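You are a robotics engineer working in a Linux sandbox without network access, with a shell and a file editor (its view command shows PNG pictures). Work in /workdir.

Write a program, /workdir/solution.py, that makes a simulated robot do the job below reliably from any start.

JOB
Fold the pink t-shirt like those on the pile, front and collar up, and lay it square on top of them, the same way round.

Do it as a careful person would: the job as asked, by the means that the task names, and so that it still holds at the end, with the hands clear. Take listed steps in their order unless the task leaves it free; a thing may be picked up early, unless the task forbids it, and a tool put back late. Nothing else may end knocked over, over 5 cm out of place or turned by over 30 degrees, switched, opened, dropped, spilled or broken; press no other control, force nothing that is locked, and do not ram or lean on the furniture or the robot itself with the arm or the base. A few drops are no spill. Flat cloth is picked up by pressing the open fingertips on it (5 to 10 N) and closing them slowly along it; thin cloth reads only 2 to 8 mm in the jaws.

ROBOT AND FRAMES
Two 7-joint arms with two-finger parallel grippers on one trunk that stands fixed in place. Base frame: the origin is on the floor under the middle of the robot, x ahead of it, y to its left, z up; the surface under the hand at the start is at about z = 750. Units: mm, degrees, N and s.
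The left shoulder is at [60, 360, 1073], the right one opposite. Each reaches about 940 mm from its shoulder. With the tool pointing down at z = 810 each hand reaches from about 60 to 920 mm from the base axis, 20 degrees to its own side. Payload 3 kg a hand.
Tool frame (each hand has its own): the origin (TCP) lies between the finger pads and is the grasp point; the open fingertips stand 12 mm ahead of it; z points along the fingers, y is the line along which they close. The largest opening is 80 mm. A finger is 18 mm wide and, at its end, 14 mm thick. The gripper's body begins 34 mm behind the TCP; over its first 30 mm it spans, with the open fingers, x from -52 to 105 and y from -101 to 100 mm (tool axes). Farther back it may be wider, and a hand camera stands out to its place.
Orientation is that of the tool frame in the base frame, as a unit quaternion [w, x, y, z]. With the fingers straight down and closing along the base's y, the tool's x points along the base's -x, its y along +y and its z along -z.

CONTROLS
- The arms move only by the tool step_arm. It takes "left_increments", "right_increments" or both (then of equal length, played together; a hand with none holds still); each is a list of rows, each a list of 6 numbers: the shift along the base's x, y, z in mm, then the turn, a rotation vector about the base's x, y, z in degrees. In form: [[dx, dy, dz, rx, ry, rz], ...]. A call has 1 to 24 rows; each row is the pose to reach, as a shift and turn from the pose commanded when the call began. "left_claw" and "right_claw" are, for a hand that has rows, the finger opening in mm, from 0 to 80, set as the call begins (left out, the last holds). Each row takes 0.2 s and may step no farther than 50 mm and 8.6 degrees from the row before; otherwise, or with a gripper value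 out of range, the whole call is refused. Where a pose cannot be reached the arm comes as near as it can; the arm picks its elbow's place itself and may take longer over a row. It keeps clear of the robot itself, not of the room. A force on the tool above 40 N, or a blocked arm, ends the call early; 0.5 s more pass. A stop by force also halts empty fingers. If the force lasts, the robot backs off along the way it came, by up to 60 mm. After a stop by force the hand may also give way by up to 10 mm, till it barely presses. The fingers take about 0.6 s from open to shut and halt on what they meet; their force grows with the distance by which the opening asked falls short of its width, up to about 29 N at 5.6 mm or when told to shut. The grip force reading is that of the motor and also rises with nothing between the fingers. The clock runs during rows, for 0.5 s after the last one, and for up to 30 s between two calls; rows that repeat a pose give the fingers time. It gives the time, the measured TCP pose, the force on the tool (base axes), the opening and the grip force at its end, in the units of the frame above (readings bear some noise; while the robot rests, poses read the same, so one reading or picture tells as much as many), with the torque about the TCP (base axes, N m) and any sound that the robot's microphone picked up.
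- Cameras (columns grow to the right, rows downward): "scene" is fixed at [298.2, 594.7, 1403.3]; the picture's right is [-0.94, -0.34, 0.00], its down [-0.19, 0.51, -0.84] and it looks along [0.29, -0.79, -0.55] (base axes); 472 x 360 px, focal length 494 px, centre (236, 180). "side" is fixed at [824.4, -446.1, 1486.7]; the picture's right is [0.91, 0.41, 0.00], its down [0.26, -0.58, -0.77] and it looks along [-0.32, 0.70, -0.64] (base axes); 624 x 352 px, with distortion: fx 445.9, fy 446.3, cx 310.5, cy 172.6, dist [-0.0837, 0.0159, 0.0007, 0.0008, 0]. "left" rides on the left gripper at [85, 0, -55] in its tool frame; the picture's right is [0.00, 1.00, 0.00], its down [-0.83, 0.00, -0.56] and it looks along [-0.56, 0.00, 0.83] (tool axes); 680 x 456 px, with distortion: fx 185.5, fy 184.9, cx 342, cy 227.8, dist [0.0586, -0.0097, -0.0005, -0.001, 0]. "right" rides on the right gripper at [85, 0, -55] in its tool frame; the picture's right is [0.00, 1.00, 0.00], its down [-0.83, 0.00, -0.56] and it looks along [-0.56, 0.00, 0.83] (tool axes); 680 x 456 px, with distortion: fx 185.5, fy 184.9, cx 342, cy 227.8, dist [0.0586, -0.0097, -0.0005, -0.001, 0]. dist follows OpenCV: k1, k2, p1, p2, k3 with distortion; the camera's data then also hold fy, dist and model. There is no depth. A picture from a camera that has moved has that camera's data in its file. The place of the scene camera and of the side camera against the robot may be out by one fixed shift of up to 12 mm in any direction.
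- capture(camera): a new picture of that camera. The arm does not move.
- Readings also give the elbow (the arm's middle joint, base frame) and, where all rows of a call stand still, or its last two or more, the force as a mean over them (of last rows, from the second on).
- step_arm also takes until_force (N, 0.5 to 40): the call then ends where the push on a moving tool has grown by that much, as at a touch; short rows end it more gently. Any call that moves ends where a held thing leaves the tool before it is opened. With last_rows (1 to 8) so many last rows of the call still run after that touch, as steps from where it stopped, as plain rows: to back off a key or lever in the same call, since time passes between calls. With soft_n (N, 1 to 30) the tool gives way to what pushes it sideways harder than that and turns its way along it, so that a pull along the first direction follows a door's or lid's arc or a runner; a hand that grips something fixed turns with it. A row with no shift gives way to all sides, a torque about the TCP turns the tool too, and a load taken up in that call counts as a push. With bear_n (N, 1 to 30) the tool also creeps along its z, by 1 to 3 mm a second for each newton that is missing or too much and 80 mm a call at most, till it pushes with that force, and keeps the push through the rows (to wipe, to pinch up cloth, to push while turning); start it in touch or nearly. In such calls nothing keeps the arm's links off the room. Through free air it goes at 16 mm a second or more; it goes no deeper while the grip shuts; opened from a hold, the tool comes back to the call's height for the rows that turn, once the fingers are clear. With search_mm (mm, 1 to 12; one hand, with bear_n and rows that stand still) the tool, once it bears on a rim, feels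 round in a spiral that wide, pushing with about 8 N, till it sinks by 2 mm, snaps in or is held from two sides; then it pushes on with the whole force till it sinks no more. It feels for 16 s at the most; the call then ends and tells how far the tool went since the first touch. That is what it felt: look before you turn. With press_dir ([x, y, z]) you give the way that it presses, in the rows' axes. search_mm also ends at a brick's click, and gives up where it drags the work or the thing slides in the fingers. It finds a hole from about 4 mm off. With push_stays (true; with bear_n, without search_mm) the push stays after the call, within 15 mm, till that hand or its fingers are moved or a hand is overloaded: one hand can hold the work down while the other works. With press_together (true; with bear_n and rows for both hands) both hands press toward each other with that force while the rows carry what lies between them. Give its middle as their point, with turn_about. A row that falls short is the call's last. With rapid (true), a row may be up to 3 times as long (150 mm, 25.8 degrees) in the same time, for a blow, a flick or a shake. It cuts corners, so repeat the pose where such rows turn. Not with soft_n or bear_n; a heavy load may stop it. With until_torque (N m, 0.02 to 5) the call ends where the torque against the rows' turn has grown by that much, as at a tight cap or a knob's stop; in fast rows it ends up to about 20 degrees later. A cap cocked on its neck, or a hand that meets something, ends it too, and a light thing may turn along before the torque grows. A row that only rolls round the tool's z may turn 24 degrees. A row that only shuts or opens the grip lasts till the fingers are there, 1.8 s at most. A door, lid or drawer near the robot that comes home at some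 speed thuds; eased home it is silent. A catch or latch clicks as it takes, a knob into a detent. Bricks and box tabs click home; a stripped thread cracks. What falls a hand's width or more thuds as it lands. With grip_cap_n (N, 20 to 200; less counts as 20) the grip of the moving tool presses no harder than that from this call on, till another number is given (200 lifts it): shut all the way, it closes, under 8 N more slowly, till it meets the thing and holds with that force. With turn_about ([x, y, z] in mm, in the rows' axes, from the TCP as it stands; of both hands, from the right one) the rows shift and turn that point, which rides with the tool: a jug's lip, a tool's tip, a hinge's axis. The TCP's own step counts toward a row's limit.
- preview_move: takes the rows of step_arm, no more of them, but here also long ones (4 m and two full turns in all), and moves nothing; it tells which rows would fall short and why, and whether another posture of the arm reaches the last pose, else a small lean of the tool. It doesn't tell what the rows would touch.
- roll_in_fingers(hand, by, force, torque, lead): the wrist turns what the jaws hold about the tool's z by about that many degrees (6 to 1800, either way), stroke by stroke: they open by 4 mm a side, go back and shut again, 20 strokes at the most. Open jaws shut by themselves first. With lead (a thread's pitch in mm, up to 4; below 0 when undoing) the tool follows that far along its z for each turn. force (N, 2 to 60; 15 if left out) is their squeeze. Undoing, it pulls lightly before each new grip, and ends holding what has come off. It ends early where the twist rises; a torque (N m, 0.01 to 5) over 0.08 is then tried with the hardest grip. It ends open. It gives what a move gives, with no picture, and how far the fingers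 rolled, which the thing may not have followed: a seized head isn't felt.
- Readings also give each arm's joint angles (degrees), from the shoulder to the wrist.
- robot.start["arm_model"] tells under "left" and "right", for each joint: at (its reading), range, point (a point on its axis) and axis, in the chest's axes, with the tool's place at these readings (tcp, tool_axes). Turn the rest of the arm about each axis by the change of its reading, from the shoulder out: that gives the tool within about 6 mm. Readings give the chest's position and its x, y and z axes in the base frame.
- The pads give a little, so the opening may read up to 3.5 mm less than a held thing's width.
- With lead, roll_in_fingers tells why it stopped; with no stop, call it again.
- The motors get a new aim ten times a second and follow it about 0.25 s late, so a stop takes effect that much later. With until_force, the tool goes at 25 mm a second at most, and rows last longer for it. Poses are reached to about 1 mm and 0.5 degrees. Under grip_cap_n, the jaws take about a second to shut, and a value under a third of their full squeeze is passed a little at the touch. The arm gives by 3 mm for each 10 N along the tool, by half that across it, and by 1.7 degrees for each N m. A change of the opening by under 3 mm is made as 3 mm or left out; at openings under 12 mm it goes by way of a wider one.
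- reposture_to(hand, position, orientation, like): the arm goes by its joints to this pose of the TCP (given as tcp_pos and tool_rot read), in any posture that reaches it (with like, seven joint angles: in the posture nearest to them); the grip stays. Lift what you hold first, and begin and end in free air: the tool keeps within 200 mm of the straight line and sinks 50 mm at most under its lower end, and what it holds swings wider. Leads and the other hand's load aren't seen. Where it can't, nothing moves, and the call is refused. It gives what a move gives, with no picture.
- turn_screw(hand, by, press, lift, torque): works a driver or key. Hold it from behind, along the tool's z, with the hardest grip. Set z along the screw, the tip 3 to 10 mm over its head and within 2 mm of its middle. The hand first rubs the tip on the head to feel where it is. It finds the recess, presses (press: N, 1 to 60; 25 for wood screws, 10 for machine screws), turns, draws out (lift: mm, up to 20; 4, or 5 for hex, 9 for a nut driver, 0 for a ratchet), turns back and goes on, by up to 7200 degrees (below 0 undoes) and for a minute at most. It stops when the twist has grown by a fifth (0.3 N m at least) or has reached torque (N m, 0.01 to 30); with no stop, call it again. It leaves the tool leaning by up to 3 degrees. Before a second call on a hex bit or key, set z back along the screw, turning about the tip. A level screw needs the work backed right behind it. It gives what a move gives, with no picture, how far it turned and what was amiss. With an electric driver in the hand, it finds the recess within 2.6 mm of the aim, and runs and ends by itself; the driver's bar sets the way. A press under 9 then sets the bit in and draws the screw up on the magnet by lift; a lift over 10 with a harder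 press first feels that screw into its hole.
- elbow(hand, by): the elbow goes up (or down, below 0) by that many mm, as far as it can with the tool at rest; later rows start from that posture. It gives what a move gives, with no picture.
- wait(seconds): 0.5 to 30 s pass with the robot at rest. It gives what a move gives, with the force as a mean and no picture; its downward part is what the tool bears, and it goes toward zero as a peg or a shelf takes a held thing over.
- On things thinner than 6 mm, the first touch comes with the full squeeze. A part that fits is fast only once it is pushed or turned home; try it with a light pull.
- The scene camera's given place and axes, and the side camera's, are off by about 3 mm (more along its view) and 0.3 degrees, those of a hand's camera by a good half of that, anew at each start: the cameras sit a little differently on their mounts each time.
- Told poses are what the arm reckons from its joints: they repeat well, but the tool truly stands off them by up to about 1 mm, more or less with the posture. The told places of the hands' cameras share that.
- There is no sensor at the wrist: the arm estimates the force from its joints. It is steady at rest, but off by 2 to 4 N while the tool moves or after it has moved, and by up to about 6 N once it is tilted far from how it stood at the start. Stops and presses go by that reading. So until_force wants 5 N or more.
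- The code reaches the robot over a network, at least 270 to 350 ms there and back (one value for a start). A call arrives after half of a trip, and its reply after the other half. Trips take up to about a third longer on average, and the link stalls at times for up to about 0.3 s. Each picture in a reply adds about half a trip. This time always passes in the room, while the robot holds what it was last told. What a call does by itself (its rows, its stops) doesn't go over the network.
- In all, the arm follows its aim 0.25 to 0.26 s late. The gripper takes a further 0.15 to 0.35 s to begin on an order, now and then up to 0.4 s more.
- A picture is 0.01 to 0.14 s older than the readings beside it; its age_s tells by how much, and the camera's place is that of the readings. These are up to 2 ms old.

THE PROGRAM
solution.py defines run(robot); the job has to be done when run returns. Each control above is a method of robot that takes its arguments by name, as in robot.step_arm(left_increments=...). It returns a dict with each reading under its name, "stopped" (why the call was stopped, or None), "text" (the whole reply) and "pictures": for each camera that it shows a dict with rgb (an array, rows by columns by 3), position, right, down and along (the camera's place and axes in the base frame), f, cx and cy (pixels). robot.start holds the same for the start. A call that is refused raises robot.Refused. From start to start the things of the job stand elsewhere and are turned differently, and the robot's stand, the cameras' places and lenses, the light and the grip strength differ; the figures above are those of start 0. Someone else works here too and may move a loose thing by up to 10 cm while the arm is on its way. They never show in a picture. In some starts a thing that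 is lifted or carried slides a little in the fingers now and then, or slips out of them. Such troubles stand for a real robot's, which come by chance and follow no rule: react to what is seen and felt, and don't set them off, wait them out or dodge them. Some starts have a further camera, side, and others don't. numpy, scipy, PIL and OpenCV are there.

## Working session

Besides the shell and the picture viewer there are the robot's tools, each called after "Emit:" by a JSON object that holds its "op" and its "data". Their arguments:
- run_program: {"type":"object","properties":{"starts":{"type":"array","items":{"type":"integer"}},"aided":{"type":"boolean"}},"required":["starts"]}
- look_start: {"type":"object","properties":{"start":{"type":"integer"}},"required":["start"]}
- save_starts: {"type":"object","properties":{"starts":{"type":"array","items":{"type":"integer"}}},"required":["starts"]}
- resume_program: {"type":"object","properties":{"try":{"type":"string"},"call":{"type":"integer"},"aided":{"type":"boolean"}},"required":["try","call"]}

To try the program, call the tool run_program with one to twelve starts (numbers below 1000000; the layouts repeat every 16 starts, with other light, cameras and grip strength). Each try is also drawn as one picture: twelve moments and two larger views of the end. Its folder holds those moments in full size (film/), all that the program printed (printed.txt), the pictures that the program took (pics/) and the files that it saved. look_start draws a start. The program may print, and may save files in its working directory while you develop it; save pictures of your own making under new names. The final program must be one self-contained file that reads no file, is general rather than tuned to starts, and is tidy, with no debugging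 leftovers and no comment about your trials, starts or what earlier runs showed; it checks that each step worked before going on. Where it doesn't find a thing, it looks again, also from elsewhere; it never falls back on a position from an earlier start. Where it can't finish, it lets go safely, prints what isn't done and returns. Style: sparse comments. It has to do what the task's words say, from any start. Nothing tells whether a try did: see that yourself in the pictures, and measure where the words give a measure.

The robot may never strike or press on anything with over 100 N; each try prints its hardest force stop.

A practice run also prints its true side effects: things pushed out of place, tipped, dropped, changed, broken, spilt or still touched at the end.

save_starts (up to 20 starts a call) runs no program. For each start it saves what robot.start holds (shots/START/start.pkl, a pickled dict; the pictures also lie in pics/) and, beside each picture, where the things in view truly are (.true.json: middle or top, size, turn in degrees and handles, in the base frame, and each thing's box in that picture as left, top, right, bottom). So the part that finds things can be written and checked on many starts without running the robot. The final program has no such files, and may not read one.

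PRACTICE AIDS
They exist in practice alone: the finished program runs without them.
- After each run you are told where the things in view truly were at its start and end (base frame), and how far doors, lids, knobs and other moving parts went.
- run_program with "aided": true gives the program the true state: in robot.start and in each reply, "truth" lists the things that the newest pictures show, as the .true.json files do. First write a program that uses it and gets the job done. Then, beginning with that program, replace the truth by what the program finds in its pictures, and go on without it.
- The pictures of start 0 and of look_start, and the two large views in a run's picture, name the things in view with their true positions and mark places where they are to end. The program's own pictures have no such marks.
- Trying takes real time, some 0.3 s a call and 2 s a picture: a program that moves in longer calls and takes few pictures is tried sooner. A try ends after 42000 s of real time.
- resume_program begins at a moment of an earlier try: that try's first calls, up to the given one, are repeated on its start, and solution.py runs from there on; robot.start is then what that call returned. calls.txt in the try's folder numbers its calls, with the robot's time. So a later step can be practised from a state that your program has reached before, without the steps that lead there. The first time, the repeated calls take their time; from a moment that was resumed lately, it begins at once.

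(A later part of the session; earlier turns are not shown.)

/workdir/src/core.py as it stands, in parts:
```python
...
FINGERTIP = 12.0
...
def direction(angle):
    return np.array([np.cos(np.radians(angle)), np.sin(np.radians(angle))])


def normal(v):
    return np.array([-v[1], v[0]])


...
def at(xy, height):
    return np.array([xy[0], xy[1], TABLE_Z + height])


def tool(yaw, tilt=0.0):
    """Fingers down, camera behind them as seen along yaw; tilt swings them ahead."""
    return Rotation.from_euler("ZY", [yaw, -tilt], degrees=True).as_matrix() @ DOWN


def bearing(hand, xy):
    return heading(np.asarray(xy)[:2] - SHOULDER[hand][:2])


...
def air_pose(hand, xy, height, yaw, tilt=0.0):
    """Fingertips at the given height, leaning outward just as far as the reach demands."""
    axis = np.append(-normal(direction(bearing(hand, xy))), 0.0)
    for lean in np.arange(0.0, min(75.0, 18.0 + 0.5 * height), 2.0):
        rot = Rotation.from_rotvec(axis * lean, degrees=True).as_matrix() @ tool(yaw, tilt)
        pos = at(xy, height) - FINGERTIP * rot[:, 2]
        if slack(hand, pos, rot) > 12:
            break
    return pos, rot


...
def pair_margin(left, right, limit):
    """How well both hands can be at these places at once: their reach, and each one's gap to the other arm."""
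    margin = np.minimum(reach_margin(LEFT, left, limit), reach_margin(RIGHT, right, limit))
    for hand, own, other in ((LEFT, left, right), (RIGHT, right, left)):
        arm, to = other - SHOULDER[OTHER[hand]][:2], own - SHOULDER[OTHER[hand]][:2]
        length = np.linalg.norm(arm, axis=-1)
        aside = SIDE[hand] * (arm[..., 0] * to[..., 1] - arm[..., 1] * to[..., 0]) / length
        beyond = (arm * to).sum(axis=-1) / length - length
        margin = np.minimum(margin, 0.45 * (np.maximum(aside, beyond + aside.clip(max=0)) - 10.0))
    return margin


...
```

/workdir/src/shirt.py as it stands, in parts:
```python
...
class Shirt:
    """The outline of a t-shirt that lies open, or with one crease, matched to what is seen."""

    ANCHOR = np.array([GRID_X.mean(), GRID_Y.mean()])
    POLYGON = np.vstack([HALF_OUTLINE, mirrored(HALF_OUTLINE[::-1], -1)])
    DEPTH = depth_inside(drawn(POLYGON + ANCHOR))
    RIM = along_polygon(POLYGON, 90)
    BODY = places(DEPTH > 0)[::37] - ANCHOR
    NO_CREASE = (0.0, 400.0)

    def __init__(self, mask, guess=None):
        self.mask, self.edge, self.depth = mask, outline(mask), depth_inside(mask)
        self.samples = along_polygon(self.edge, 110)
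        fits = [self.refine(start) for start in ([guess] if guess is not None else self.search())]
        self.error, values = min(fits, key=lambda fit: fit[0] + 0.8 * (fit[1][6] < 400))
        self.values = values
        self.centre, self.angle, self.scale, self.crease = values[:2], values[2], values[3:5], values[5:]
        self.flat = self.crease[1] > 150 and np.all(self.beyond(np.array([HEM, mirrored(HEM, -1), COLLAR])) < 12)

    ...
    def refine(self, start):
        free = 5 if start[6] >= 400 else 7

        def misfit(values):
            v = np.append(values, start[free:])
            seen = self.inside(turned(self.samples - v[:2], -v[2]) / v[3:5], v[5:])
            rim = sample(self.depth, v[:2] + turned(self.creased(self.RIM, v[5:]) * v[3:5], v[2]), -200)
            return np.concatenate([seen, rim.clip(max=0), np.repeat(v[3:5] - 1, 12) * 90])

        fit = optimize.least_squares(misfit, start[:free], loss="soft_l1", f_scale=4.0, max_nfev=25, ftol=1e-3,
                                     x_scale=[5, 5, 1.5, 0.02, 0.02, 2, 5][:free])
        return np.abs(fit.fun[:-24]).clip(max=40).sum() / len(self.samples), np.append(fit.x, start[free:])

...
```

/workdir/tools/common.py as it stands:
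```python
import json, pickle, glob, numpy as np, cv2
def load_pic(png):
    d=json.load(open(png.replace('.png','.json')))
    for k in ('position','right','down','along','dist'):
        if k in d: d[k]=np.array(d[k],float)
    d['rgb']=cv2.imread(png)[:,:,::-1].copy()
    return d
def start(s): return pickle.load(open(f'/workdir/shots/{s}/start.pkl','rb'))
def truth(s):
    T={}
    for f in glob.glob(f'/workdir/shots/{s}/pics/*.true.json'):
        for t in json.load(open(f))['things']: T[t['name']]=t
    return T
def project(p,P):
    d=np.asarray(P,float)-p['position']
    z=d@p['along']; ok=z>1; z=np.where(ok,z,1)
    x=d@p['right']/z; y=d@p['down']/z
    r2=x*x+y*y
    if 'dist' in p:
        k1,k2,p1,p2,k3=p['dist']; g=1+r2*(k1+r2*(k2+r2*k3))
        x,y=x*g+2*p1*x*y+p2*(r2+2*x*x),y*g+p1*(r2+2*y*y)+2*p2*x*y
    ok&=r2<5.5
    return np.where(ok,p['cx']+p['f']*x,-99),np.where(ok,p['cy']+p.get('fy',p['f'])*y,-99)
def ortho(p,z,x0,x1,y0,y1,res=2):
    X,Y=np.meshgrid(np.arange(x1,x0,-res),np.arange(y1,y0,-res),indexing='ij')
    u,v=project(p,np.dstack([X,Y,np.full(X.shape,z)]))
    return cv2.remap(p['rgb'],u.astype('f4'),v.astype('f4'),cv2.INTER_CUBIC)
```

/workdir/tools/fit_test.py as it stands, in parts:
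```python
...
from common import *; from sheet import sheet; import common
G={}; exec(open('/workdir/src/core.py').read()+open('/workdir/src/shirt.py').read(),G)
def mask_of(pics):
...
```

```bash
cd /workdir && cat src/debug.py src/var1.py src/ghost.py tools/dry.py
```

```text
import os, time, pickle, sys, traceback
START = int((re.findall(r'start(\d+)', os.getcwd()) or [os.environ.get('START', 0)])[-1])
REAL = 'runs' in os.getcwd()
LOG = open('log.txt', 'w') if REAL else sys.stdout
def log(*a): print(*[str(np.round(x, 1).tolist()).replace(', ', ',').replace('.0,', ',').replace('.0]', ']') if isinstance(x, (np.ndarray, np.floating, float)) else x for x in a], file=LOG, flush=True)
class Cap(BaseException): pass
class Spy:
    cap = 1e9; peek = False
    def __init__(s, robot):
        s.r = robot; s.start = robot.start; s.Refused = robot.Refused; s.t = robot.start.get('t', 0); s.shirt = None; s.n = 0; s.last = robot.start
        s.note(robot.start)
    def note(s, r):
        for t in r.get('truth') or []:
            if 'pink' in t['name']: s.shirt = t
    def where(s):
        f = sys._getframe(2); names = []
        while f and f.f_code.co_name not in ('work', 'run'):
            if f.f_code.co_name not in ('move', 'wrapped', 'picture', '<listcomp>', 'step_arm'): names.append(f.f_code.co_name)
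            f = f.f_back
        return '<'.join(names[:2])
    def step_arm(s, **a):
        if s.t > s.cap: raise Cap()
        hs = [h for h in HANDS if h + '_increments' in a]; w = s.where()
        if s.peek and w.startswith(('look<let_go', 'stack')):
            for h in hs:
                if a.get(h + '_claw', 0) > 0 and s.last[h + '_finger_gap'] < 28 and s.peek(w, h): s.capture(h, 'peek')
        t = time.time(); r = s.r.step_arm(**a); s.n += 1; s.last = r
        log('#%d %s t=%.1f +%.1f %dr %.0fs' % (s.n, w, r['t'], r['t'] - s.t, len(a[hs[0] + '_increments']), time.time() - t),
            ' | '.join('%s %s f%s g%.1f j3=%d' % (h[0], np.round(r[h + '_tcp_pos']).astype(int).tolist(), np.round(r[h + '_force']).astype(int).tolist(), r[h + '_finger_gap'], r[h + '_joint angles'][2]) for h in hs).replace(', ', ','), (r['stopped'] or '')[:110])
        s.t = r['t']; return r
    def preview_move(s, **a):
        r = s.r.preview_move(**a); s.n += 1; log('#%d preview' % s.n, r['text'][:260].replace('\n', ' ')); return r
    def reposture_to(s, **a):
        s.n += 1
        try: r = s.r.reposture_to(**a)
        except s.Refused as e: log('reposture refused', str(e)[:150]); raise
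        log('#%d reposture' % s.n, a['hand'], r['t'] - s.t, np.array(r[a['hand'] + '_joint angles'])); s.t = r['t']; s.last = r; return r
    def capture(s, camera, tag='cap'):
        r = s.r.capture(camera=camera); s.n += 1; s.note(r)
        if camera not in r['pictures']: return r
        if REAL: pickle.dump((r['pictures'][camera], s.shirt), open('%s%03d_%s.pkl' % (tag, s.n, camera), 'wb'))
        if s.shirt and r.get('truth') and camera != 'left':
            log('#%d %s' % (s.n, tag), camera, np.array(s.shirt['own_corners']), 'neck', np.array(s.shirt['neck']), 'open', str(s.shirt['lies_open']), 'top', s.shirt['top_z'])
        return r
    def __getattr__(s, k): return getattr(s.r, k)
def after(cls, name, fn):
    old = getattr(cls, name)
    def wrapped(self, *a, **k):
        r = old(self, *a, **k); fn(self, r, *a); return r
    setattr(cls, name, wrapped)
after(Shirt, '__init__', lambda s, r, *a: log('  SHIRT err', s.error, s.values[:3], 'scale', s.scale * 100, 'crease', s.crease, 'flat', s.flat, 'area', area(s.mask) / 1e3))
after(Slab, '__init__', lambda s, r, *a: log('  SLAB', s.centre, 'angle', s.angle, 'LxW', s.length, s.width, 'over', s.overhang, 'fill', s.fill * 100))
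after(Pile, '__init__', lambda s, r, *a: log('  PILE', s.centre, 'angle', s.angle, 'LxW', s.length, s.width))
after(Table, 'best_place', lambda s, r, *a: log('  place', r[0], r[1], r[2]))
after(Job, 'front_up', lambda s, r, *a: log('  front', r))
Job.note = lambda s, m: log('  MISHAP', str(m)[:150])
def run(robot):
    robot = Spy(robot); setup(robot); t = time.time()
    try: Job(robot).work(); end = 'done'
    except Trouble as e: end = 'trouble ' + str(e)
    except Cap: end = 'cap'
    except Exception: end = 'crash'; log(traceback.format_exc())
    log(end); print(end, round(robot.t), round(time.time() - t))

def variant():
    global HEM_HOLD, HEM_FOLD, SLEEVE_FOLD, END_FOLD, CARRY
    k = [0, 1, 2, 5, 6, 7, 9, 10, 12, 13, 15, 11, 3, 14, 4, 8].index(START % 16)
    HEM_HOLD = [(13, 20, 0, 38), (12, 12, 45, 42), (13, 28, 0, 40)][k % 3]
    HEM_FOLD = [(14, 14, 0, 32), (12, 12, 45, 40), (11, 28, 90, 38), (24, 14, 0, 32)][k % 4]
    SLEEVE_FOLD = [(24, 10, 0, 38), (34, 8, 0, 40), (17, 0, 80, 42)][(k // 2) % 3]
    END_FOLD = [(17, 24, 0, 40), (17, 14, 0, 44), (22, 30, 0, 46)][(k + k // 3) % 3]
    CARRY = [(20, 0, 54), (33, 0, 50), (14, 90, 50), (12, 0, 44)][(k + k // 4) % 4]
    log('VARIANT', HEM_HOLD, HEM_FOLD, SLEEVE_FOLD, END_FOLD, CARRY)

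# free-air rehearsal: the cloth is imagined, the arms are real
def setup(spy):
    global TABLE_Z
    rng = np.random.default_rng(START); G = {'front': (START // 16) % 2 == 1, 'mask': None}
    variant()
    def shape(centre, angle, creases):
        pts = places(Shirt.DEPTH > 0) - Shirt.ANCHOR
        for c in creases: pts = Shirt.creased(pts, c)
        m = np.zeros(Shirt.DEPTH.shape, bool); ij = np.round(cells(centre + turned(pts, angle))).astype(int)
        m[ij[:, 0].clip(0, m.shape[0] - 1), ij[:, 1].clip(0, m.shape[1] - 1)] = True
        return closed(m, 4)
    old_place = Table.best_place
    def bp(s, *a):
        r = old_place(s, *a); G['place'] = r; return r
    Table.best_place = bp
    real_cloth, real_survey, real_pile = Job.cloth, Job.survey, Job.find_pile
    def cloth(s, views):
        w = [f.name for f in traceback.extract_stack()]
        if 'survey' in w: return real_cloth(s, views)
        _, c, a = G['place']
        if 'take_lowest_point' in w: return drawn(c + turned([(60, 0), (130, 70), (450, 70), (450, -70), (130, -70)], a))
        if 'stretch_and_lay' in w: return shape(c + turned((-85, 0), a), a + 4, [(0, 90)])
        if 'lay_by_hem' in w: G['front'] = False; G['cr'] = []; return shape(c, a, [])
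        if 'fold_side' in w: G['cr'].append((G['side'] * 90, 90)); return shape(c, a, G['cr'])
        if 'fold_half' in w: return shape(c, a, G['cr'] + [(180, 16) if G['in'] @ direction(a) > 0 else (0, -16)])
        return drawn(s.pile.centre + turned([(110, 90), (110, -90), (-110, -90), (-110, 90)], s.pile.angle))
    Job.cloth = cloth; Job.front_up = lambda s, m: G['front']
    fs, fo = Job.fold_side, Job.fold
    def fold_side(s, shirt, side, off): G['side'] = side; return fs(s, shirt, side, off)
    def fold(s, grips, point, inward, *a): G['in'] = inward; return fo(s, grips, point, inward, *a)
    Job.fold_side, Job.fold = fold_side, fold
    def find_pile(s, near=None):
        if s.pile is None:
            try: real_pile(s, near)
            except Trouble:
                if REAL: raise
                s.pile = Pile.__new__(Pile); s.pile.centre = np.array(spy.r.pile[:2]); s.pile.angle = 0.0
            global at
            at = lambda xy, height: np.array([xy[0], xy[1], TABLE_Z + height + (72 if REAL else 0)])
    Job.find_pile = find_pile
    Arms.force = lambda s, h: np.array([0, 0, 8.0])
    Arms.gap = lambda s, h: max(4.0, s.last[h + '_finger_gap'])
    mv = Arms.move
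    def move(s, legs, *a, **k):
        if 'until_force' in k: legs = [({h: s.shifted(h, 0.2 * (p[0] - s.pos(h))) for h, p in legs[0][0].items()}, 5)]; k = {}
        bad = [(h, np.round(r[h][0]), round(slack(h, *r[h]))) for r in s.rows(legs, 40) for h in HANDS if slack(h, *r[h]) < 0]
        if bad: log('  SLACK', min(bad, key=lambda b: b[2]))
        why = mv(s, legs, *a, **k)
        if why: log('  WHY', why[:100], {h: np.array(s.last[h + '_joint angles']).round().tolist() for h in HANDS})
        if why and 'force' in why: raise Cap()
    Arms.move = move
# dry run of solution.py against a fake robot that only checks the call format
import sys, runpy, numpy as np
sys.path.insert(0,'/workdir/tools')
from common import *
from scipy.spatial.transform import Rotation as Rot
class Fake:
    class Refused(Exception): pass
    def __init__(s,n):
        s.pile={0:(540,-415),12:(540,-415),1:(640,-415),2:(540,-664),3:(540,-664),5:(540,-714),6:(590,-614),7:(540,-614),9:(590,-664),10:(490,-614),11:(490,-614),14:(490,-614),13:(640,-614),15:(640,-664),4:(958,-53),8:(887,-124)}[n%16]; n%=16; s.start=start(n); s.start['truth']=list(truth(n).values()); s.st={k:v for k,v in s.start.items() if k not in('pictures',)}
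    def step_arm(s,**a):
        k=3 if a.get('rapid') else 1; n=set()
        for h in('left','right'):
            if h+'_increments' not in a: assert h+'_claw' not in a; continue
            rows=np.array(a[h+'_increments']); assert 1<=len(rows)<=24; n.add(len(rows))
            P=np.vstack([np.zeros(6),rows])
            assert np.linalg.norm(np.diff(P[:,:3],axis=0),axis=1).max()<=50*k
            Rr=Rot.from_rotvec(P[:,3:],degrees=True); assert np.degrees((Rr[1:]*Rr[:-1].inv()).magnitude()).max()<=8.6*k
            s.st[h+'_tcp_pos']=list(np.array(s.st[h+'_tcp_pos'])+rows[-1,:3])
            q=s.st[h+'_tool_rot']; q=(Rr[-1]*Rot.from_quat(q[1:]+q[:1])).as_quat(); s.st[h+'_tool_rot']=[q[3],q[0],q[1],q[2]]
            if h+'_claw' in a: s.st[h+'_finger_gap']=max(3,a[h+'_claw'])
        assert len(n)==1
        s.st['t']+=0.2*n.pop()+0.85
        return dict(s.st)
    def preview_move(s,**a): return {'text':'ok'}
    def capture(s,camera):
        s.st['t']+=.5
        return dict(stopped=None,truth=s.start['truth'],pictures=s.start['pictures'])
if __name__=='__main__':
    import os
    for n in sys.argv[1:]: os.environ['START']=n; runpy.run_path('/workdir/solution.py')['run'](Fake(int(n)))
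```

```bash
cd /workdir && python - <<'E'
import re
s=open('src/core.py').read()
s=s.replace("length = np.linalg.norm(arm, axis=-1)\n        aside","length = np.maximum(np.linalg.norm(arm, axis=-1), 1.0)\n        aside")
open('src/core.py','w').write(s)
s=open('src/shirt.py').read()
s=s.replace("""                                     x_scale=[5, 5, 1.5, 0.02, 0.02, 2, 5][:free])
""","""                                     x_scale=[5, 5, 1.5, 0.02, 0.02, 2, 5][:free],
                                     bounds=(1 - self.PLAY[:free], 1 + self.PLAY[:free]))
""")
s=s.replace("""    NO_CREASE = (0.0, 400.0)
""","""    NO_CREASE = (0.0, 400.0)
    PLAY = np.array([np.inf, np.inf, np.inf, 0.14, 0.14, np.inf, np.inf])
""")
open('src/shirt.py','w').write(s)
E
cat > build.sh <<'E'
#!/bin/sh
# build.sh [extra files]
cd /workdir; f=""; for x in "$@"; do f="$f src/$x.py"; done
cat src/core.py src/shirt.py src/job.py $f > solution.py
E
chmod +x build.sh; ./build.sh debug var1 ghost
for n in 0 1 2 5 6 7 9 10 13 15 16 17 18 21 22 25 26 29 31; do echo "== $n"; python tools/dry.py $n 2>&1 | grep -E "place|SLACK|MISHAP|done|trouble|crash|Error" | tr '\n' ';' | cut -c1-700; echo; done
```

```text
== 0
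  place 99.6 [540,-110] 60.0;  place 105.8 [540,90] -60.0;  place 74.6 [830,-10] 0;  place -27.0 [610,70] 20;done;done 96 2;

== 1
  place 90.2 [610,-140] 75.0;  place 85.6 [590,170] -75.0;  place 68.0 [840,-10] 0;  place -40.4 [640,90] 15;done;done 99 4;

== 2
  place 92.0 [480,-60] -75.0;  place 55.3 [480,-310] 60.0;  place 78.4 [760,-250] 10;  place -22.9 [580,-130] -25;done;done 98 4;

== 5
  place 76.8 [460,-100] -75.0;  place 36.5 [470,-340] 60.0;  place 74.5 [740,-300] 10;  place -33.3 [570,-170] -25;done;done 96 4;

== 6
  place 94.4 [530,-20] -75.0;  place 70.5 [510,-270] 60.0;  place 71.4 [790,-200] 10;  place -23.9 [600,-90] -25;done;done 96 4;

== 7
  place 105.3 [480,-30] -60.0;  place 73.5 [500,-270] 60.0;  place 78.9 [770,-200] 10;  place -11.0 [570,-110] -30;done;done 96 4;

== 9
  place 79.9 [510,-60] -75.0;  place 53.7 [500,-300] 60.0;  place 70.5 [780,-250] 10;  place -30.4 [610,-120] -20;done;done 98 4;

== 10
  place 106.6 [470,-50] -60.0;  place 73.0 [500,-280] 60.0;  place 74.8 [770,-200] 10;  place -3.4 [540,-120] -35;done;done 91 4;

== 13
  place 82.7 [560,0] -75.0;  place 58.7 [540,-260] 60.0;  place 56.8 [810,-200] 10;  place -36.0 [630,-100] -20;done;done 100 4;

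== 15
  place 67.9 [540,-40] -75.0;  place 43.8 [530,-290] 60.0;  place 53.0 [810,-240] 10;  place -40.4 [630,-120] -20;done;done 99 4;

== 16
  place 99.6 [540,-110] 60.0;  place 105.8 [540,90] -60.0;  place 74.6 [830,-10] 0;  place -18.2 [590,50] 215;done;done 96 3;

== 17
  place 90.2 [610,-140] 75.0;  place 85.6 [590,170] -75.0;  place 68.0 [840,-10] 0;  place -38.2 [620,90] 205;  SLACK ('right', array([833.,  44., 773.]), -8);  SLACK ('right', array([833.,  44., 773.]), -8);done;done 100 4;

== 18
  place 92.0 [480,-60] -75.0;  place 55.3 [480,-310] 60.0;  place 78.4 [760,-250] 10;  place -25.1 [550,-160] 235;done;done 93 3;

== 21
  place 76.8 [460,-100] -75.0;  place 36.5 [470,-340] 60.0;  place 74.5 [740,-300] 10;  place -36.6 [540,-200] 235;done;done 100 2;

== 22
  place 94.4 [530,-20] -75.0;  place 70.5 [510,-270] 60.0;  place 71.4 [790,-200] 10;  place -24.9 [580,-110] 145;  SLACK ('left', array([ 798., -101.,  773.]), -6);  SLACK ('left', array([ 798., -101.,  773.]), -6);done;done 97 3;

== 25
  place 79.9 [510,-60] -75.0;  place 53.7 [500,-300] 60.0;  place 70.5 [780,-250] 10;  place -34.0 [570,-150] 150;  SLACK ('left', array([ 793., -110.,  773.]), -7);  SLACK ('left', array([ 793., -110.,  773.]), -7);done;done 94 3;

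== 26
  place 106.6 [470,-50] -60.0;  place 73.0 [500,-280] 60.0;  place 74.8 [770,-200] 10;  place 0.5 [540,-130] 235;done;done 99 3;

== 29
  place 82.7 [560,0] -75.0;  place 58.7 [540,-260] 60.0;  place 56.8 [810,-200] 10;  place -35.3 [610,-110] 155;  SLACK ('left', array([829., -51., 773.]), -8);  SLACK ('left', array([829., -51., 773.]), -8);done;done 98 3;

== 31
  place 67.9 [540,-40] -75.0;  place 43.8 [530,-290] 60.0;  place 53.0 [810,-240] 10;  place -43.6 [600,-150] 155;  SLACK ('left', array([ 813., -103.,  773.]), -20);  SLACK ('left', array([ 813., -103.,  773.]), -20);  SLACK ('left', array([ 779., -153.,  781.]), -5);  SLACK ('left', array([ 779., -153.,  781.]), -5);done;done 98 4;
```

```bash
cd /workdir && python - <<'E'
s=open('src/core.py').read()
s=s.replace('''    """Fingertips at the given height, leaning outward just as far as the reach demands."""
    axis = np.append(-normal(direction(bearing(hand, xy))), 0.0)
    for lean in np.arange(0.0, min(75.0, 18.0 + 0.5 * height), 2.0):
        rot = Rotation.from_rotvec(axis * lean, degrees=True).as_matrix() @ tool(yaw, tilt)
        pos = at(xy, height) - FINGERTIP * rot[:, 2]
''','''    """Fingertips at the given height; leans outward as the reach demands, and rises if the lean needs room."""
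    axis = np.append(-normal(direction(bearing(hand, xy))), 0.0)
    for lean in np.arange(0.0, min(75.0, 38.0 + 0.5 * height), 2.0):
        rot = Rotation.from_rotvec(axis * lean, degrees=True).as_matrix() @ tool(yaw, tilt)
        pos = at(xy, max(height, 2.0 * (lean - 19.0))) - FINGERTIP * rot[:, 2]
''')
open('src/core.py','w').write(s)
E
./build.sh debug var1 ghost
for n in 17 22 29 31; do echo "== $n"; python tools/dry.py $n 2>&1 | grep -E "place|SLACK|MISHAP|done|trouble|crash|Error" | tr '\n' ';' | cut -c1-700; echo; done
```

```text
== 17
  place 90.2 [610,-140] 75.0;  place 85.6 [590,170] -75.0;  place 68.0 [840,-10] 0;  place -38.2 [620,90] 205;done;done 100 3;

== 22
  place 94.4 [530,-20] -75.0;  place 70.5 [510,-270] 60.0;  place 71.4 [790,-200] 10;  place -24.9 [580,-110] 145;done;done 97 4;

== 29
  place 82.7 [560,0] -75.0;  place 58.7 [540,-260] 60.0;  place 56.8 [810,-200] 10;  place -35.3 [610,-110] 155;done;done 98 4;

== 31
  place 67.9 [540,-40] -75.0;  place 43.8 [530,-290] 60.0;  place 53.0 [810,-240] 10;  place -43.6 [600,-150] 155;done;done 98 4;
```

Emit:
{"op": "run_program", "data": {"starts": [0,1,5,9,10,15,16,17,21,22,26,31], "aided": true}}

```text
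start 0: the program ran to its end; ended at 126 s after 55 calls; force stops 0; side effects: none; picture: runs/010_start0/film.png
truly, at the start (base frame, mm): pink t-shirt middle [602.0, 41.0, 772.0], its own corners (two of the hem, then the upper outer ends) [[549.0, 24.0, 753.0], [607.0, 46.0, 752.0], [627.0, -25.0, 751.0], [574.0, 160.0, 751.0]], the middle of its top edge [652.0, 69.0, 752.0], 22% lying open; folded teal t-shirt middle [540.0, -415.0, 781.0], turned -89.0 degrees; folded cream t-shirt middle [550.0, -411.0, 760.0], turned -91.0 degrees; perforated press basket middle [605.0, -660.0, 775.0], turned -90.0 degrees; light switch rocker middle [986.0, 200.0, 1193.0], turned to 7.0 degrees (shut -7.0, open 7.0)
truly, at the end (base frame, mm): pink t-shirt middle [602.0, 41.0, 772.0], its own corners (two of the hem, then the upper outer ends) [[549.0, 24.0, 753.0], [607.0, 46.0, 752.0], [627.0, -25.0, 751.0], [574.0, 160.0, 751.0]], the middle of its top edge [652.0, 69.0, 752.0], 22% lying open; folded teal t-shirt middle [540.0, -415.0, 781.0], turned -89.0 degrees; folded cream t-shirt middle [550.0, -411.0, 760.0], turned -91.0 degrees
truly, parts that move: light switch rocker turns from -7 (shut) to 7 (open) degrees: 7 at the start, 7 to 7 on the way, 7 at the end; door lever turns from 0 (shut) to 40 (open) degrees: -0 at the start, -0 to -0 on the way, -0 at the end
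done 125 365

start 1: the program ran to its end; ended at 124 s after 57 calls; force stops 0; side effects: none; picture: runs/010_start1/film.png
truly, at the start (base frame, mm): pink t-shirt middle [644.0, 26.0, 772.0], its own corners (two of the hem, then the upper outer ends) [[592.0, 6.0, 753.0], [649.0, 31.0, 752.0], [672.0, -38.0, 751.0], [608.0, 144.0, 751.0]], the middle of its top edge [692.0, 57.0, 752.0], 22% lying open; folded teal t-shirt middle [640.0, -415.0, 781.0], turned -89.0 degrees; folded cream t-shirt middle [650.0, -411.0, 760.0], turned -91.0 degrees
truly, at the end (base frame, mm): pink t-shirt middle [644.0, 26.0, 772.0], its own corners (two of the hem, then the upper outer ends) [[592.0, 6.0, 753.0], [649.0, 31.0, 752.0], [672.0, -38.0, 751.0], [608.0, 144.0, 751.0]], the middle of its top edge [692.0, 57.0, 752.0], 22% lying open; folded teal t-shirt middle [640.0, -415.0, 781.0], turned -89.0 degrees; folded cream t-shirt middle [650.0, -411.0, 760.0], turned -91.0 degrees
done 124 339

start 5: the program ran to its end; ended at 130 s after 57 calls; force stops 0; side effects: none; picture: runs/010_start5/film.png
truly, at the start (base frame, mm): pink t-shirt middle [587.0, -282.0, 772.0], its own corners (two of the hem, then the upper outer ends) [[532.0, -290.0, 753.0], [592.0, -278.0, 752.0], [601.0, -351.0, 751.0], [577.0, -159.0, 751.0]], the middle of its top edge [641.0, -261.0, 752.0], 22% lying open; folded teal t-shirt middle [540.0, -714.0, 781.0], turned -89.0 degrees; folded cream t-shirt middle [550.0, -710.0, 760.0], turned -91.0 degrees
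truly, at the end (base frame, mm): pink t-shirt middle [587.0, -282.0, 772.0], its own corners (two of the hem, then the upper outer ends) [[532.0, -290.0, 753.0], [592.0, -278.0, 752.0], [601.0, -351.0, 751.0], [577.0, -159.0, 751.0]], the middle of its top edge [641.0, -261.0, 752.0], 22% lying open; folded teal t-shirt middle [540.0, -714.0, 781.0], turned -89.0 degrees; folded cream t-shirt middle [550.0, -710.0, 760.0], turned -91.0 degrees
truly, parts that move: light switch rocker turns from -7 (shut) to 7 (open) degrees: 7 at the start, 7 to 7 on the way, 7 at the end
done 129 347

start 9: the program ran to its end; ended at 130 s after 57 calls; force stops 0; side effects: none; picture: runs/010_start9/film.png
truly, at the start (base frame, mm): pink t-shirt middle [644.0, -182.0, 772.0], its own corners (two of the hem, then the upper outer ends) [[598.0, -213.0, 753.0], [648.0, -175.0, 752.0], [687.0, -237.0, 751.0], [582.0, -75.0, 751.0]], the middle of its top edge [684.0, -139.0, 752.0], 22% lying open; folded teal t-shirt middle [590.0, -664.0, 781.0], turned -89.0 degrees; folded cream t-shirt middle [600.0, -660.0, 760.0], turned -91.0 degrees
truly, at the end (base frame, mm): pink t-shirt middle [644.0, -182.0, 772.0], its own corners (two of the hem, then the upper outer ends) [[598.0, -213.0, 753.0], [648.0, -175.0, 752.0], [687.0, -237.0, 751.0], [582.0, -75.0, 751.0]], the middle of its top edge [684.0, -139.0, 752.0], 22% lying open; folded teal t-shirt middle [590.0, -664.0, 781.0], turned -89.0 degrees; folded cream t-shirt middle [600.0, -660.0, 760.0], turned -91.0 degrees
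truly, parts that move: light switch rocker turns from -7 (shut) to 7 (open) degrees: 7 at the start, 7 to 7 on the way, 7 at the end; door lever turns from 0 (shut) to 40 (open) degrees: -0 at the start, -0 to -0 on the way, -0 at the end
done 130 359

start 10: the program ran to its end; ended at 114 s after 55 calls; force stops 0; side effects: none; picture: runs/010_start10/film.png
truly, at the start (base frame, mm): pink t-shirt middle [550.0, -251.0, 772.0], its own corners (two of the hem, then the upper outer ends) [[496.0, -264.0, 753.0], [555.0, -246.0, 752.0], [570.0, -318.0, 751.0], [529.0, -130.0, 752.0]], the middle of its top edge [602.0, -226.0, 752.0], 22% lying open; folded teal t-shirt middle [490.0, -614.0, 781.0], turned -89.0 degrees; folded cream t-shirt middle [500.0, -610.0, 760.0], turned -91.0 degrees
truly, at the end (base frame, mm): pink t-shirt middle [550.0, -251.0, 772.0], its own corners (two of the hem, then the upper outer ends) [[496.0, -264.0, 753.0], [555.0, -246.0, 752.0], [570.0, -318.0, 751.0], [529.0, -130.0, 752.0]], the middle of its top edge [602.0, -226.0, 752.0], 22% lying open; folded teal t-shirt middle [490.0, -614.0, 781.0], turned -89.0 degrees; folded cream t-shirt middle [500.0, -610.0, 760.0], turned -91.0 degrees
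done 114 315

start 15: the program ran to its end; ended at 118 s after 56 calls; force stops 0; side effects: none; picture: runs/010_start15/film.png
truly, at the start (base frame, mm): pink t-shirt middle [668.0, -224.0, 772.0], its own corners (two of the hem, then the upper outer ends) [[615.0, -240.0, 753.0], [673.0, -219.0, 752.0], [692.0, -290.0, 751.0], [641.0, -104.0, 751.0]], the middle of its top edge [719.0, -196.0, 752.0], 22% lying open; folded teal t-shirt middle [640.0, -664.0, 781.0], turned -89.0 degrees; folded cream t-shirt middle [650.0, -660.0, 760.0], turned -91.0 degrees
truly, at the end (base frame, mm): pink t-shirt middle [668.0, -224.0, 772.0], its own corners (two of the hem, then the upper outer ends) [[615.0, -240.0, 753.0], [673.0, -219.0, 752.0], [692.0, -290.0, 751.0], [641.0, -104.0, 751.0]], the middle of its top edge [719.0, -196.0, 752.0], 22% lying open; folded teal t-shirt middle [640.0, -664.0, 781.0], turned -89.0 degrees; folded cream t-shirt middle [650.0, -660.0, 760.0], turned -91.0 degrees
truly, parts that move: light switch rocker turns from -7 (shut) to 7 (open) degrees: 7 at the start, 7 to 7 on the way, 7 at the end; door lever turns from 0 (shut) to 40 (open) degrees: -0 at the start, -0 to -0 on the way, -0 at the end
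done 117 314

start 16: the program ran to its end; ended at 121 s after 57 calls; force stops 0; side effects: none; picture: runs/010_start16/film.png
truly, at the start (base frame, mm): pink t-shirt middle [602.0, 41.0, 772.0], its own corners (two of the hem, then the upper outer ends) [[549.0, 24.0, 753.0], [607.0, 46.0, 752.0], [627.0, -25.0, 751.0], [574.0, 160.0, 751.0]], the middle of its top edge [652.0, 69.0, 752.0], 22% lying open; folded teal t-shirt middle [540.0, -415.0, 781.0], turned -89.0 degrees; folded cream t-shirt middle [550.0, -411.0, 760.0], turned -91.0 degrees
truly, at the end (base frame, mm): pink t-shirt middle [602.0, 41.0, 772.0], its own corners (two of the hem, then the upper outer ends) [[549.0, 24.0, 753.0], [607.0, 46.0, 752.0], [627.0, -25.0, 751.0], [574.0, 160.0, 751.0]], the middle of its top edge [652.0, 69.0, 752.0], 22% lying open; folded teal t-shirt middle [540.0, -415.0, 781.0], turned -89.0 degrees; folded cream t-shirt middle [550.0, -411.0, 760.0], turned -91.0 degrees
truly, parts that move: door lever turns from 0 (shut) to 40 (open) degrees: -0 at the start, -0 to -0 on the way, -0 at the end; light switch rocker turns from -7 (shut) to 7 (open) degrees: 7 at the start, 7 to 7 on the way, 7 at the end
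done 121 335

start 17: the program ran to its end; ended at 125 s after 56 calls; force stops 0; side effects: none; picture: runs/010_start17/film.png
truly, at the start (base frame, mm): pink t-shirt middle [644.0, 26.0, 772.0], its own corners (two of the hem, then the upper outer ends) [[592.0, 6.0, 753.0], [649.0, 31.0, 752.0], [672.0, -38.0, 751.0], [608.0, 144.0, 751.0]], the middle of its top edge [692.0, 58.0, 752.0], 22% lying open; folded teal t-shirt middle [640.0, -414.0, 781.0], turned -89.0 degrees; folded cream t-shirt middle [650.0, -410.0, 760.0], turned -91.0 degrees
truly, at the end (base frame, mm): pink t-shirt middle [644.0, 26.0, 772.0], its own corners (two of the hem, then the upper outer ends) [[592.0, 6.0, 753.0], [649.0, 31.0, 752.0], [672.0, -38.0, 751.0], [608.0, 144.0, 751.0]], the middle of its top edge [692.0, 58.0, 752.0], 22% lying open; folded teal t-shirt middle [640.0, -414.0, 781.0], turned -89.0 degrees; folded cream t-shirt middle [650.0, -410.0, 760.0], turned -91.0 degrees
done 125 354

start 21: the program ran to its end; ended at 135 s after 57 calls; force stops 0; side effects: none; picture: runs/010_start21/film.png
truly, at the start (base frame, mm): pink t-shirt middle [587.0, -282.0, 772.0], its own corners (two of the hem, then the upper outer ends) [[532.0, -290.0, 753.0], [592.0, -278.0, 752.0], [601.0, -351.0, 751.0], [577.0, -159.0, 751.0]], the middle of its top edge [641.0, -261.0, 752.0], 22% lying open; folded teal t-shirt middle [540.0, -714.0, 781.0], turned -89.0 degrees; folded cream t-shirt middle [550.0, -710.0, 760.0], turned -91.0 degrees
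truly, at the end (base frame, mm): pink t-shirt middle [587.0, -282.0, 772.0], its own corners (two of the hem, then the upper outer ends) [[532.0, -290.0, 753.0], [592.0, -278.0, 752.0], [601.0, -351.0, 751.0], [577.0, -159.0, 751.0]], the middle of its top edge [641.0, -261.0, 752.0], 22% lying open; folded teal t-shirt middle [540.0, -714.0, 781.0], turned -89.0 degrees; folded cream t-shirt middle [550.0, -710.0, 760.0], turned -91.0 degrees
truly, parts that move: light switch rocker turns from -7 (shut) to 7 (open) degrees: 7 at the start, 7 to 7 on the way, 7 at the end
done 135 371

start 22: the program ran to its end; ended at 126 s after 56 calls; force stops 0; side effects: none; picture: runs/010_start22/film.png
truly, at the start (base frame, mm): pink t-shirt middle [650.0, -221.0, 772.0], its own corners (two of the hem, then the upper outer ends) [[607.0, -256.0, 753.0], [653.0, -215.0, 752.0], [698.0, -273.0, 751.0], [579.0, -121.0, 751.0]], the middle of its top edge [686.0, -176.0, 752.0], 22% lying open; folded teal t-shirt middle [590.0, -614.0, 781.0], turned -89.0 degrees; folded cream t-shirt middle [600.0, -610.0, 760.0], turned -91.0 degrees
truly, at the end (base frame, mm): pink t-shirt middle [650.0, -221.0, 772.0], its own corners (two of the hem, then the upper outer ends) [[607.0, -256.0, 753.0], [653.0, -215.0, 752.0], [698.0, -273.0, 751.0], [579.0, -121.0, 751.0]], the middle of its top edge [686.0, -176.0, 752.0], 22% lying open; folded teal t-shirt middle [590.0, -614.0, 781.0], turned -89.0 degrees; folded cream t-shirt middle [600.0, -610.0, 760.0], turned -91.0 degrees
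truly, parts that move: light switch rocker turns from -7 (shut) to 7 (open) degrees: 7 at the start, 7 to 7 on the way, 7 at the end
done 125 353

start 26: the program ran to its end; ended at 137 s after 61 calls; force stops 0; side effects: none; picture: runs/010_start26/film.png
truly, at the start (base frame, mm): pink t-shirt middle [550.0, -251.0, 772.0], its own corners (two of the hem, then the upper outer ends) [[496.0, -264.0, 753.0], [555.0, -246.0, 752.0], [570.0, -319.0, 751.0], [529.0, -130.0, 752.0]], the middle of its top edge [602.0, -226.0, 752.0], 22% lying open; folded teal t-shirt middle [490.0, -615.0, 781.0], turned -89.0 degrees; folded cream t-shirt middle [500.0, -611.0, 760.0], turned -91.0 degrees
truly, at the end (base frame, mm): pink t-shirt middle [550.0, -251.0, 772.0], its own corners (two of the hem, then the upper outer ends) [[496.0, -264.0, 753.0], [555.0, -246.0, 752.0], [570.0, -319.0, 751.0], [529.0, -130.0, 752.0]], the middle of its top edge [602.0, -226.0, 752.0], 22% lying open; folded teal t-shirt middle [490.0, -615.0, 781.0], turned -89.0 degrees; folded cream t-shirt middle [500.0, -611.0, 760.0], turned -91.0 degrees
done 137 394

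start 31: the program ran to its end; ended at 130 s after 55 calls; force stops 0; side effects: none; picture: runs/010_start31/film.png
truly, at the start (base frame, mm): pink t-shirt middle [668.0, -224.0, 772.0], its own corners (two of the hem, then the upper outer ends) [[615.0, -240.0, 753.0], [673.0, -219.0, 752.0], [692.0, -290.0, 751.0], [641.0, -104.0, 751.0]], the middle of its top edge [719.0, -196.0, 752.0], 22% lying open; folded teal t-shirt middle [640.0, -664.0, 781.0], turned -89.0 degrees; folded cream t-shirt middle [650.0, -660.0, 760.0], turned -91.0 degrees
truly, at the end (base frame, mm): pink t-shirt middle [668.0, -224.0, 772.0], its own corners (two of the hem, then the upper outer ends) [[615.0, -240.0, 753.0], [673.0, -219.0, 752.0], [692.0, -290.0, 751.0], [641.0, -104.0, 751.0]], the middle of its top edge [719.0, -196.0, 752.0], 22% lying open; folded teal t-shirt middle [640.0, -664.0, 781.0], turned -89.0 degrees; folded cream t-shirt middle [650.0, -660.0, 760.0], turned -91.0 degrees
truly, parts that move: light switch rocker turns from -7 (shut) to 7 (open) degrees: 7 at the start, 7 to 7 on the way, 7 at the end
done 129 331
```

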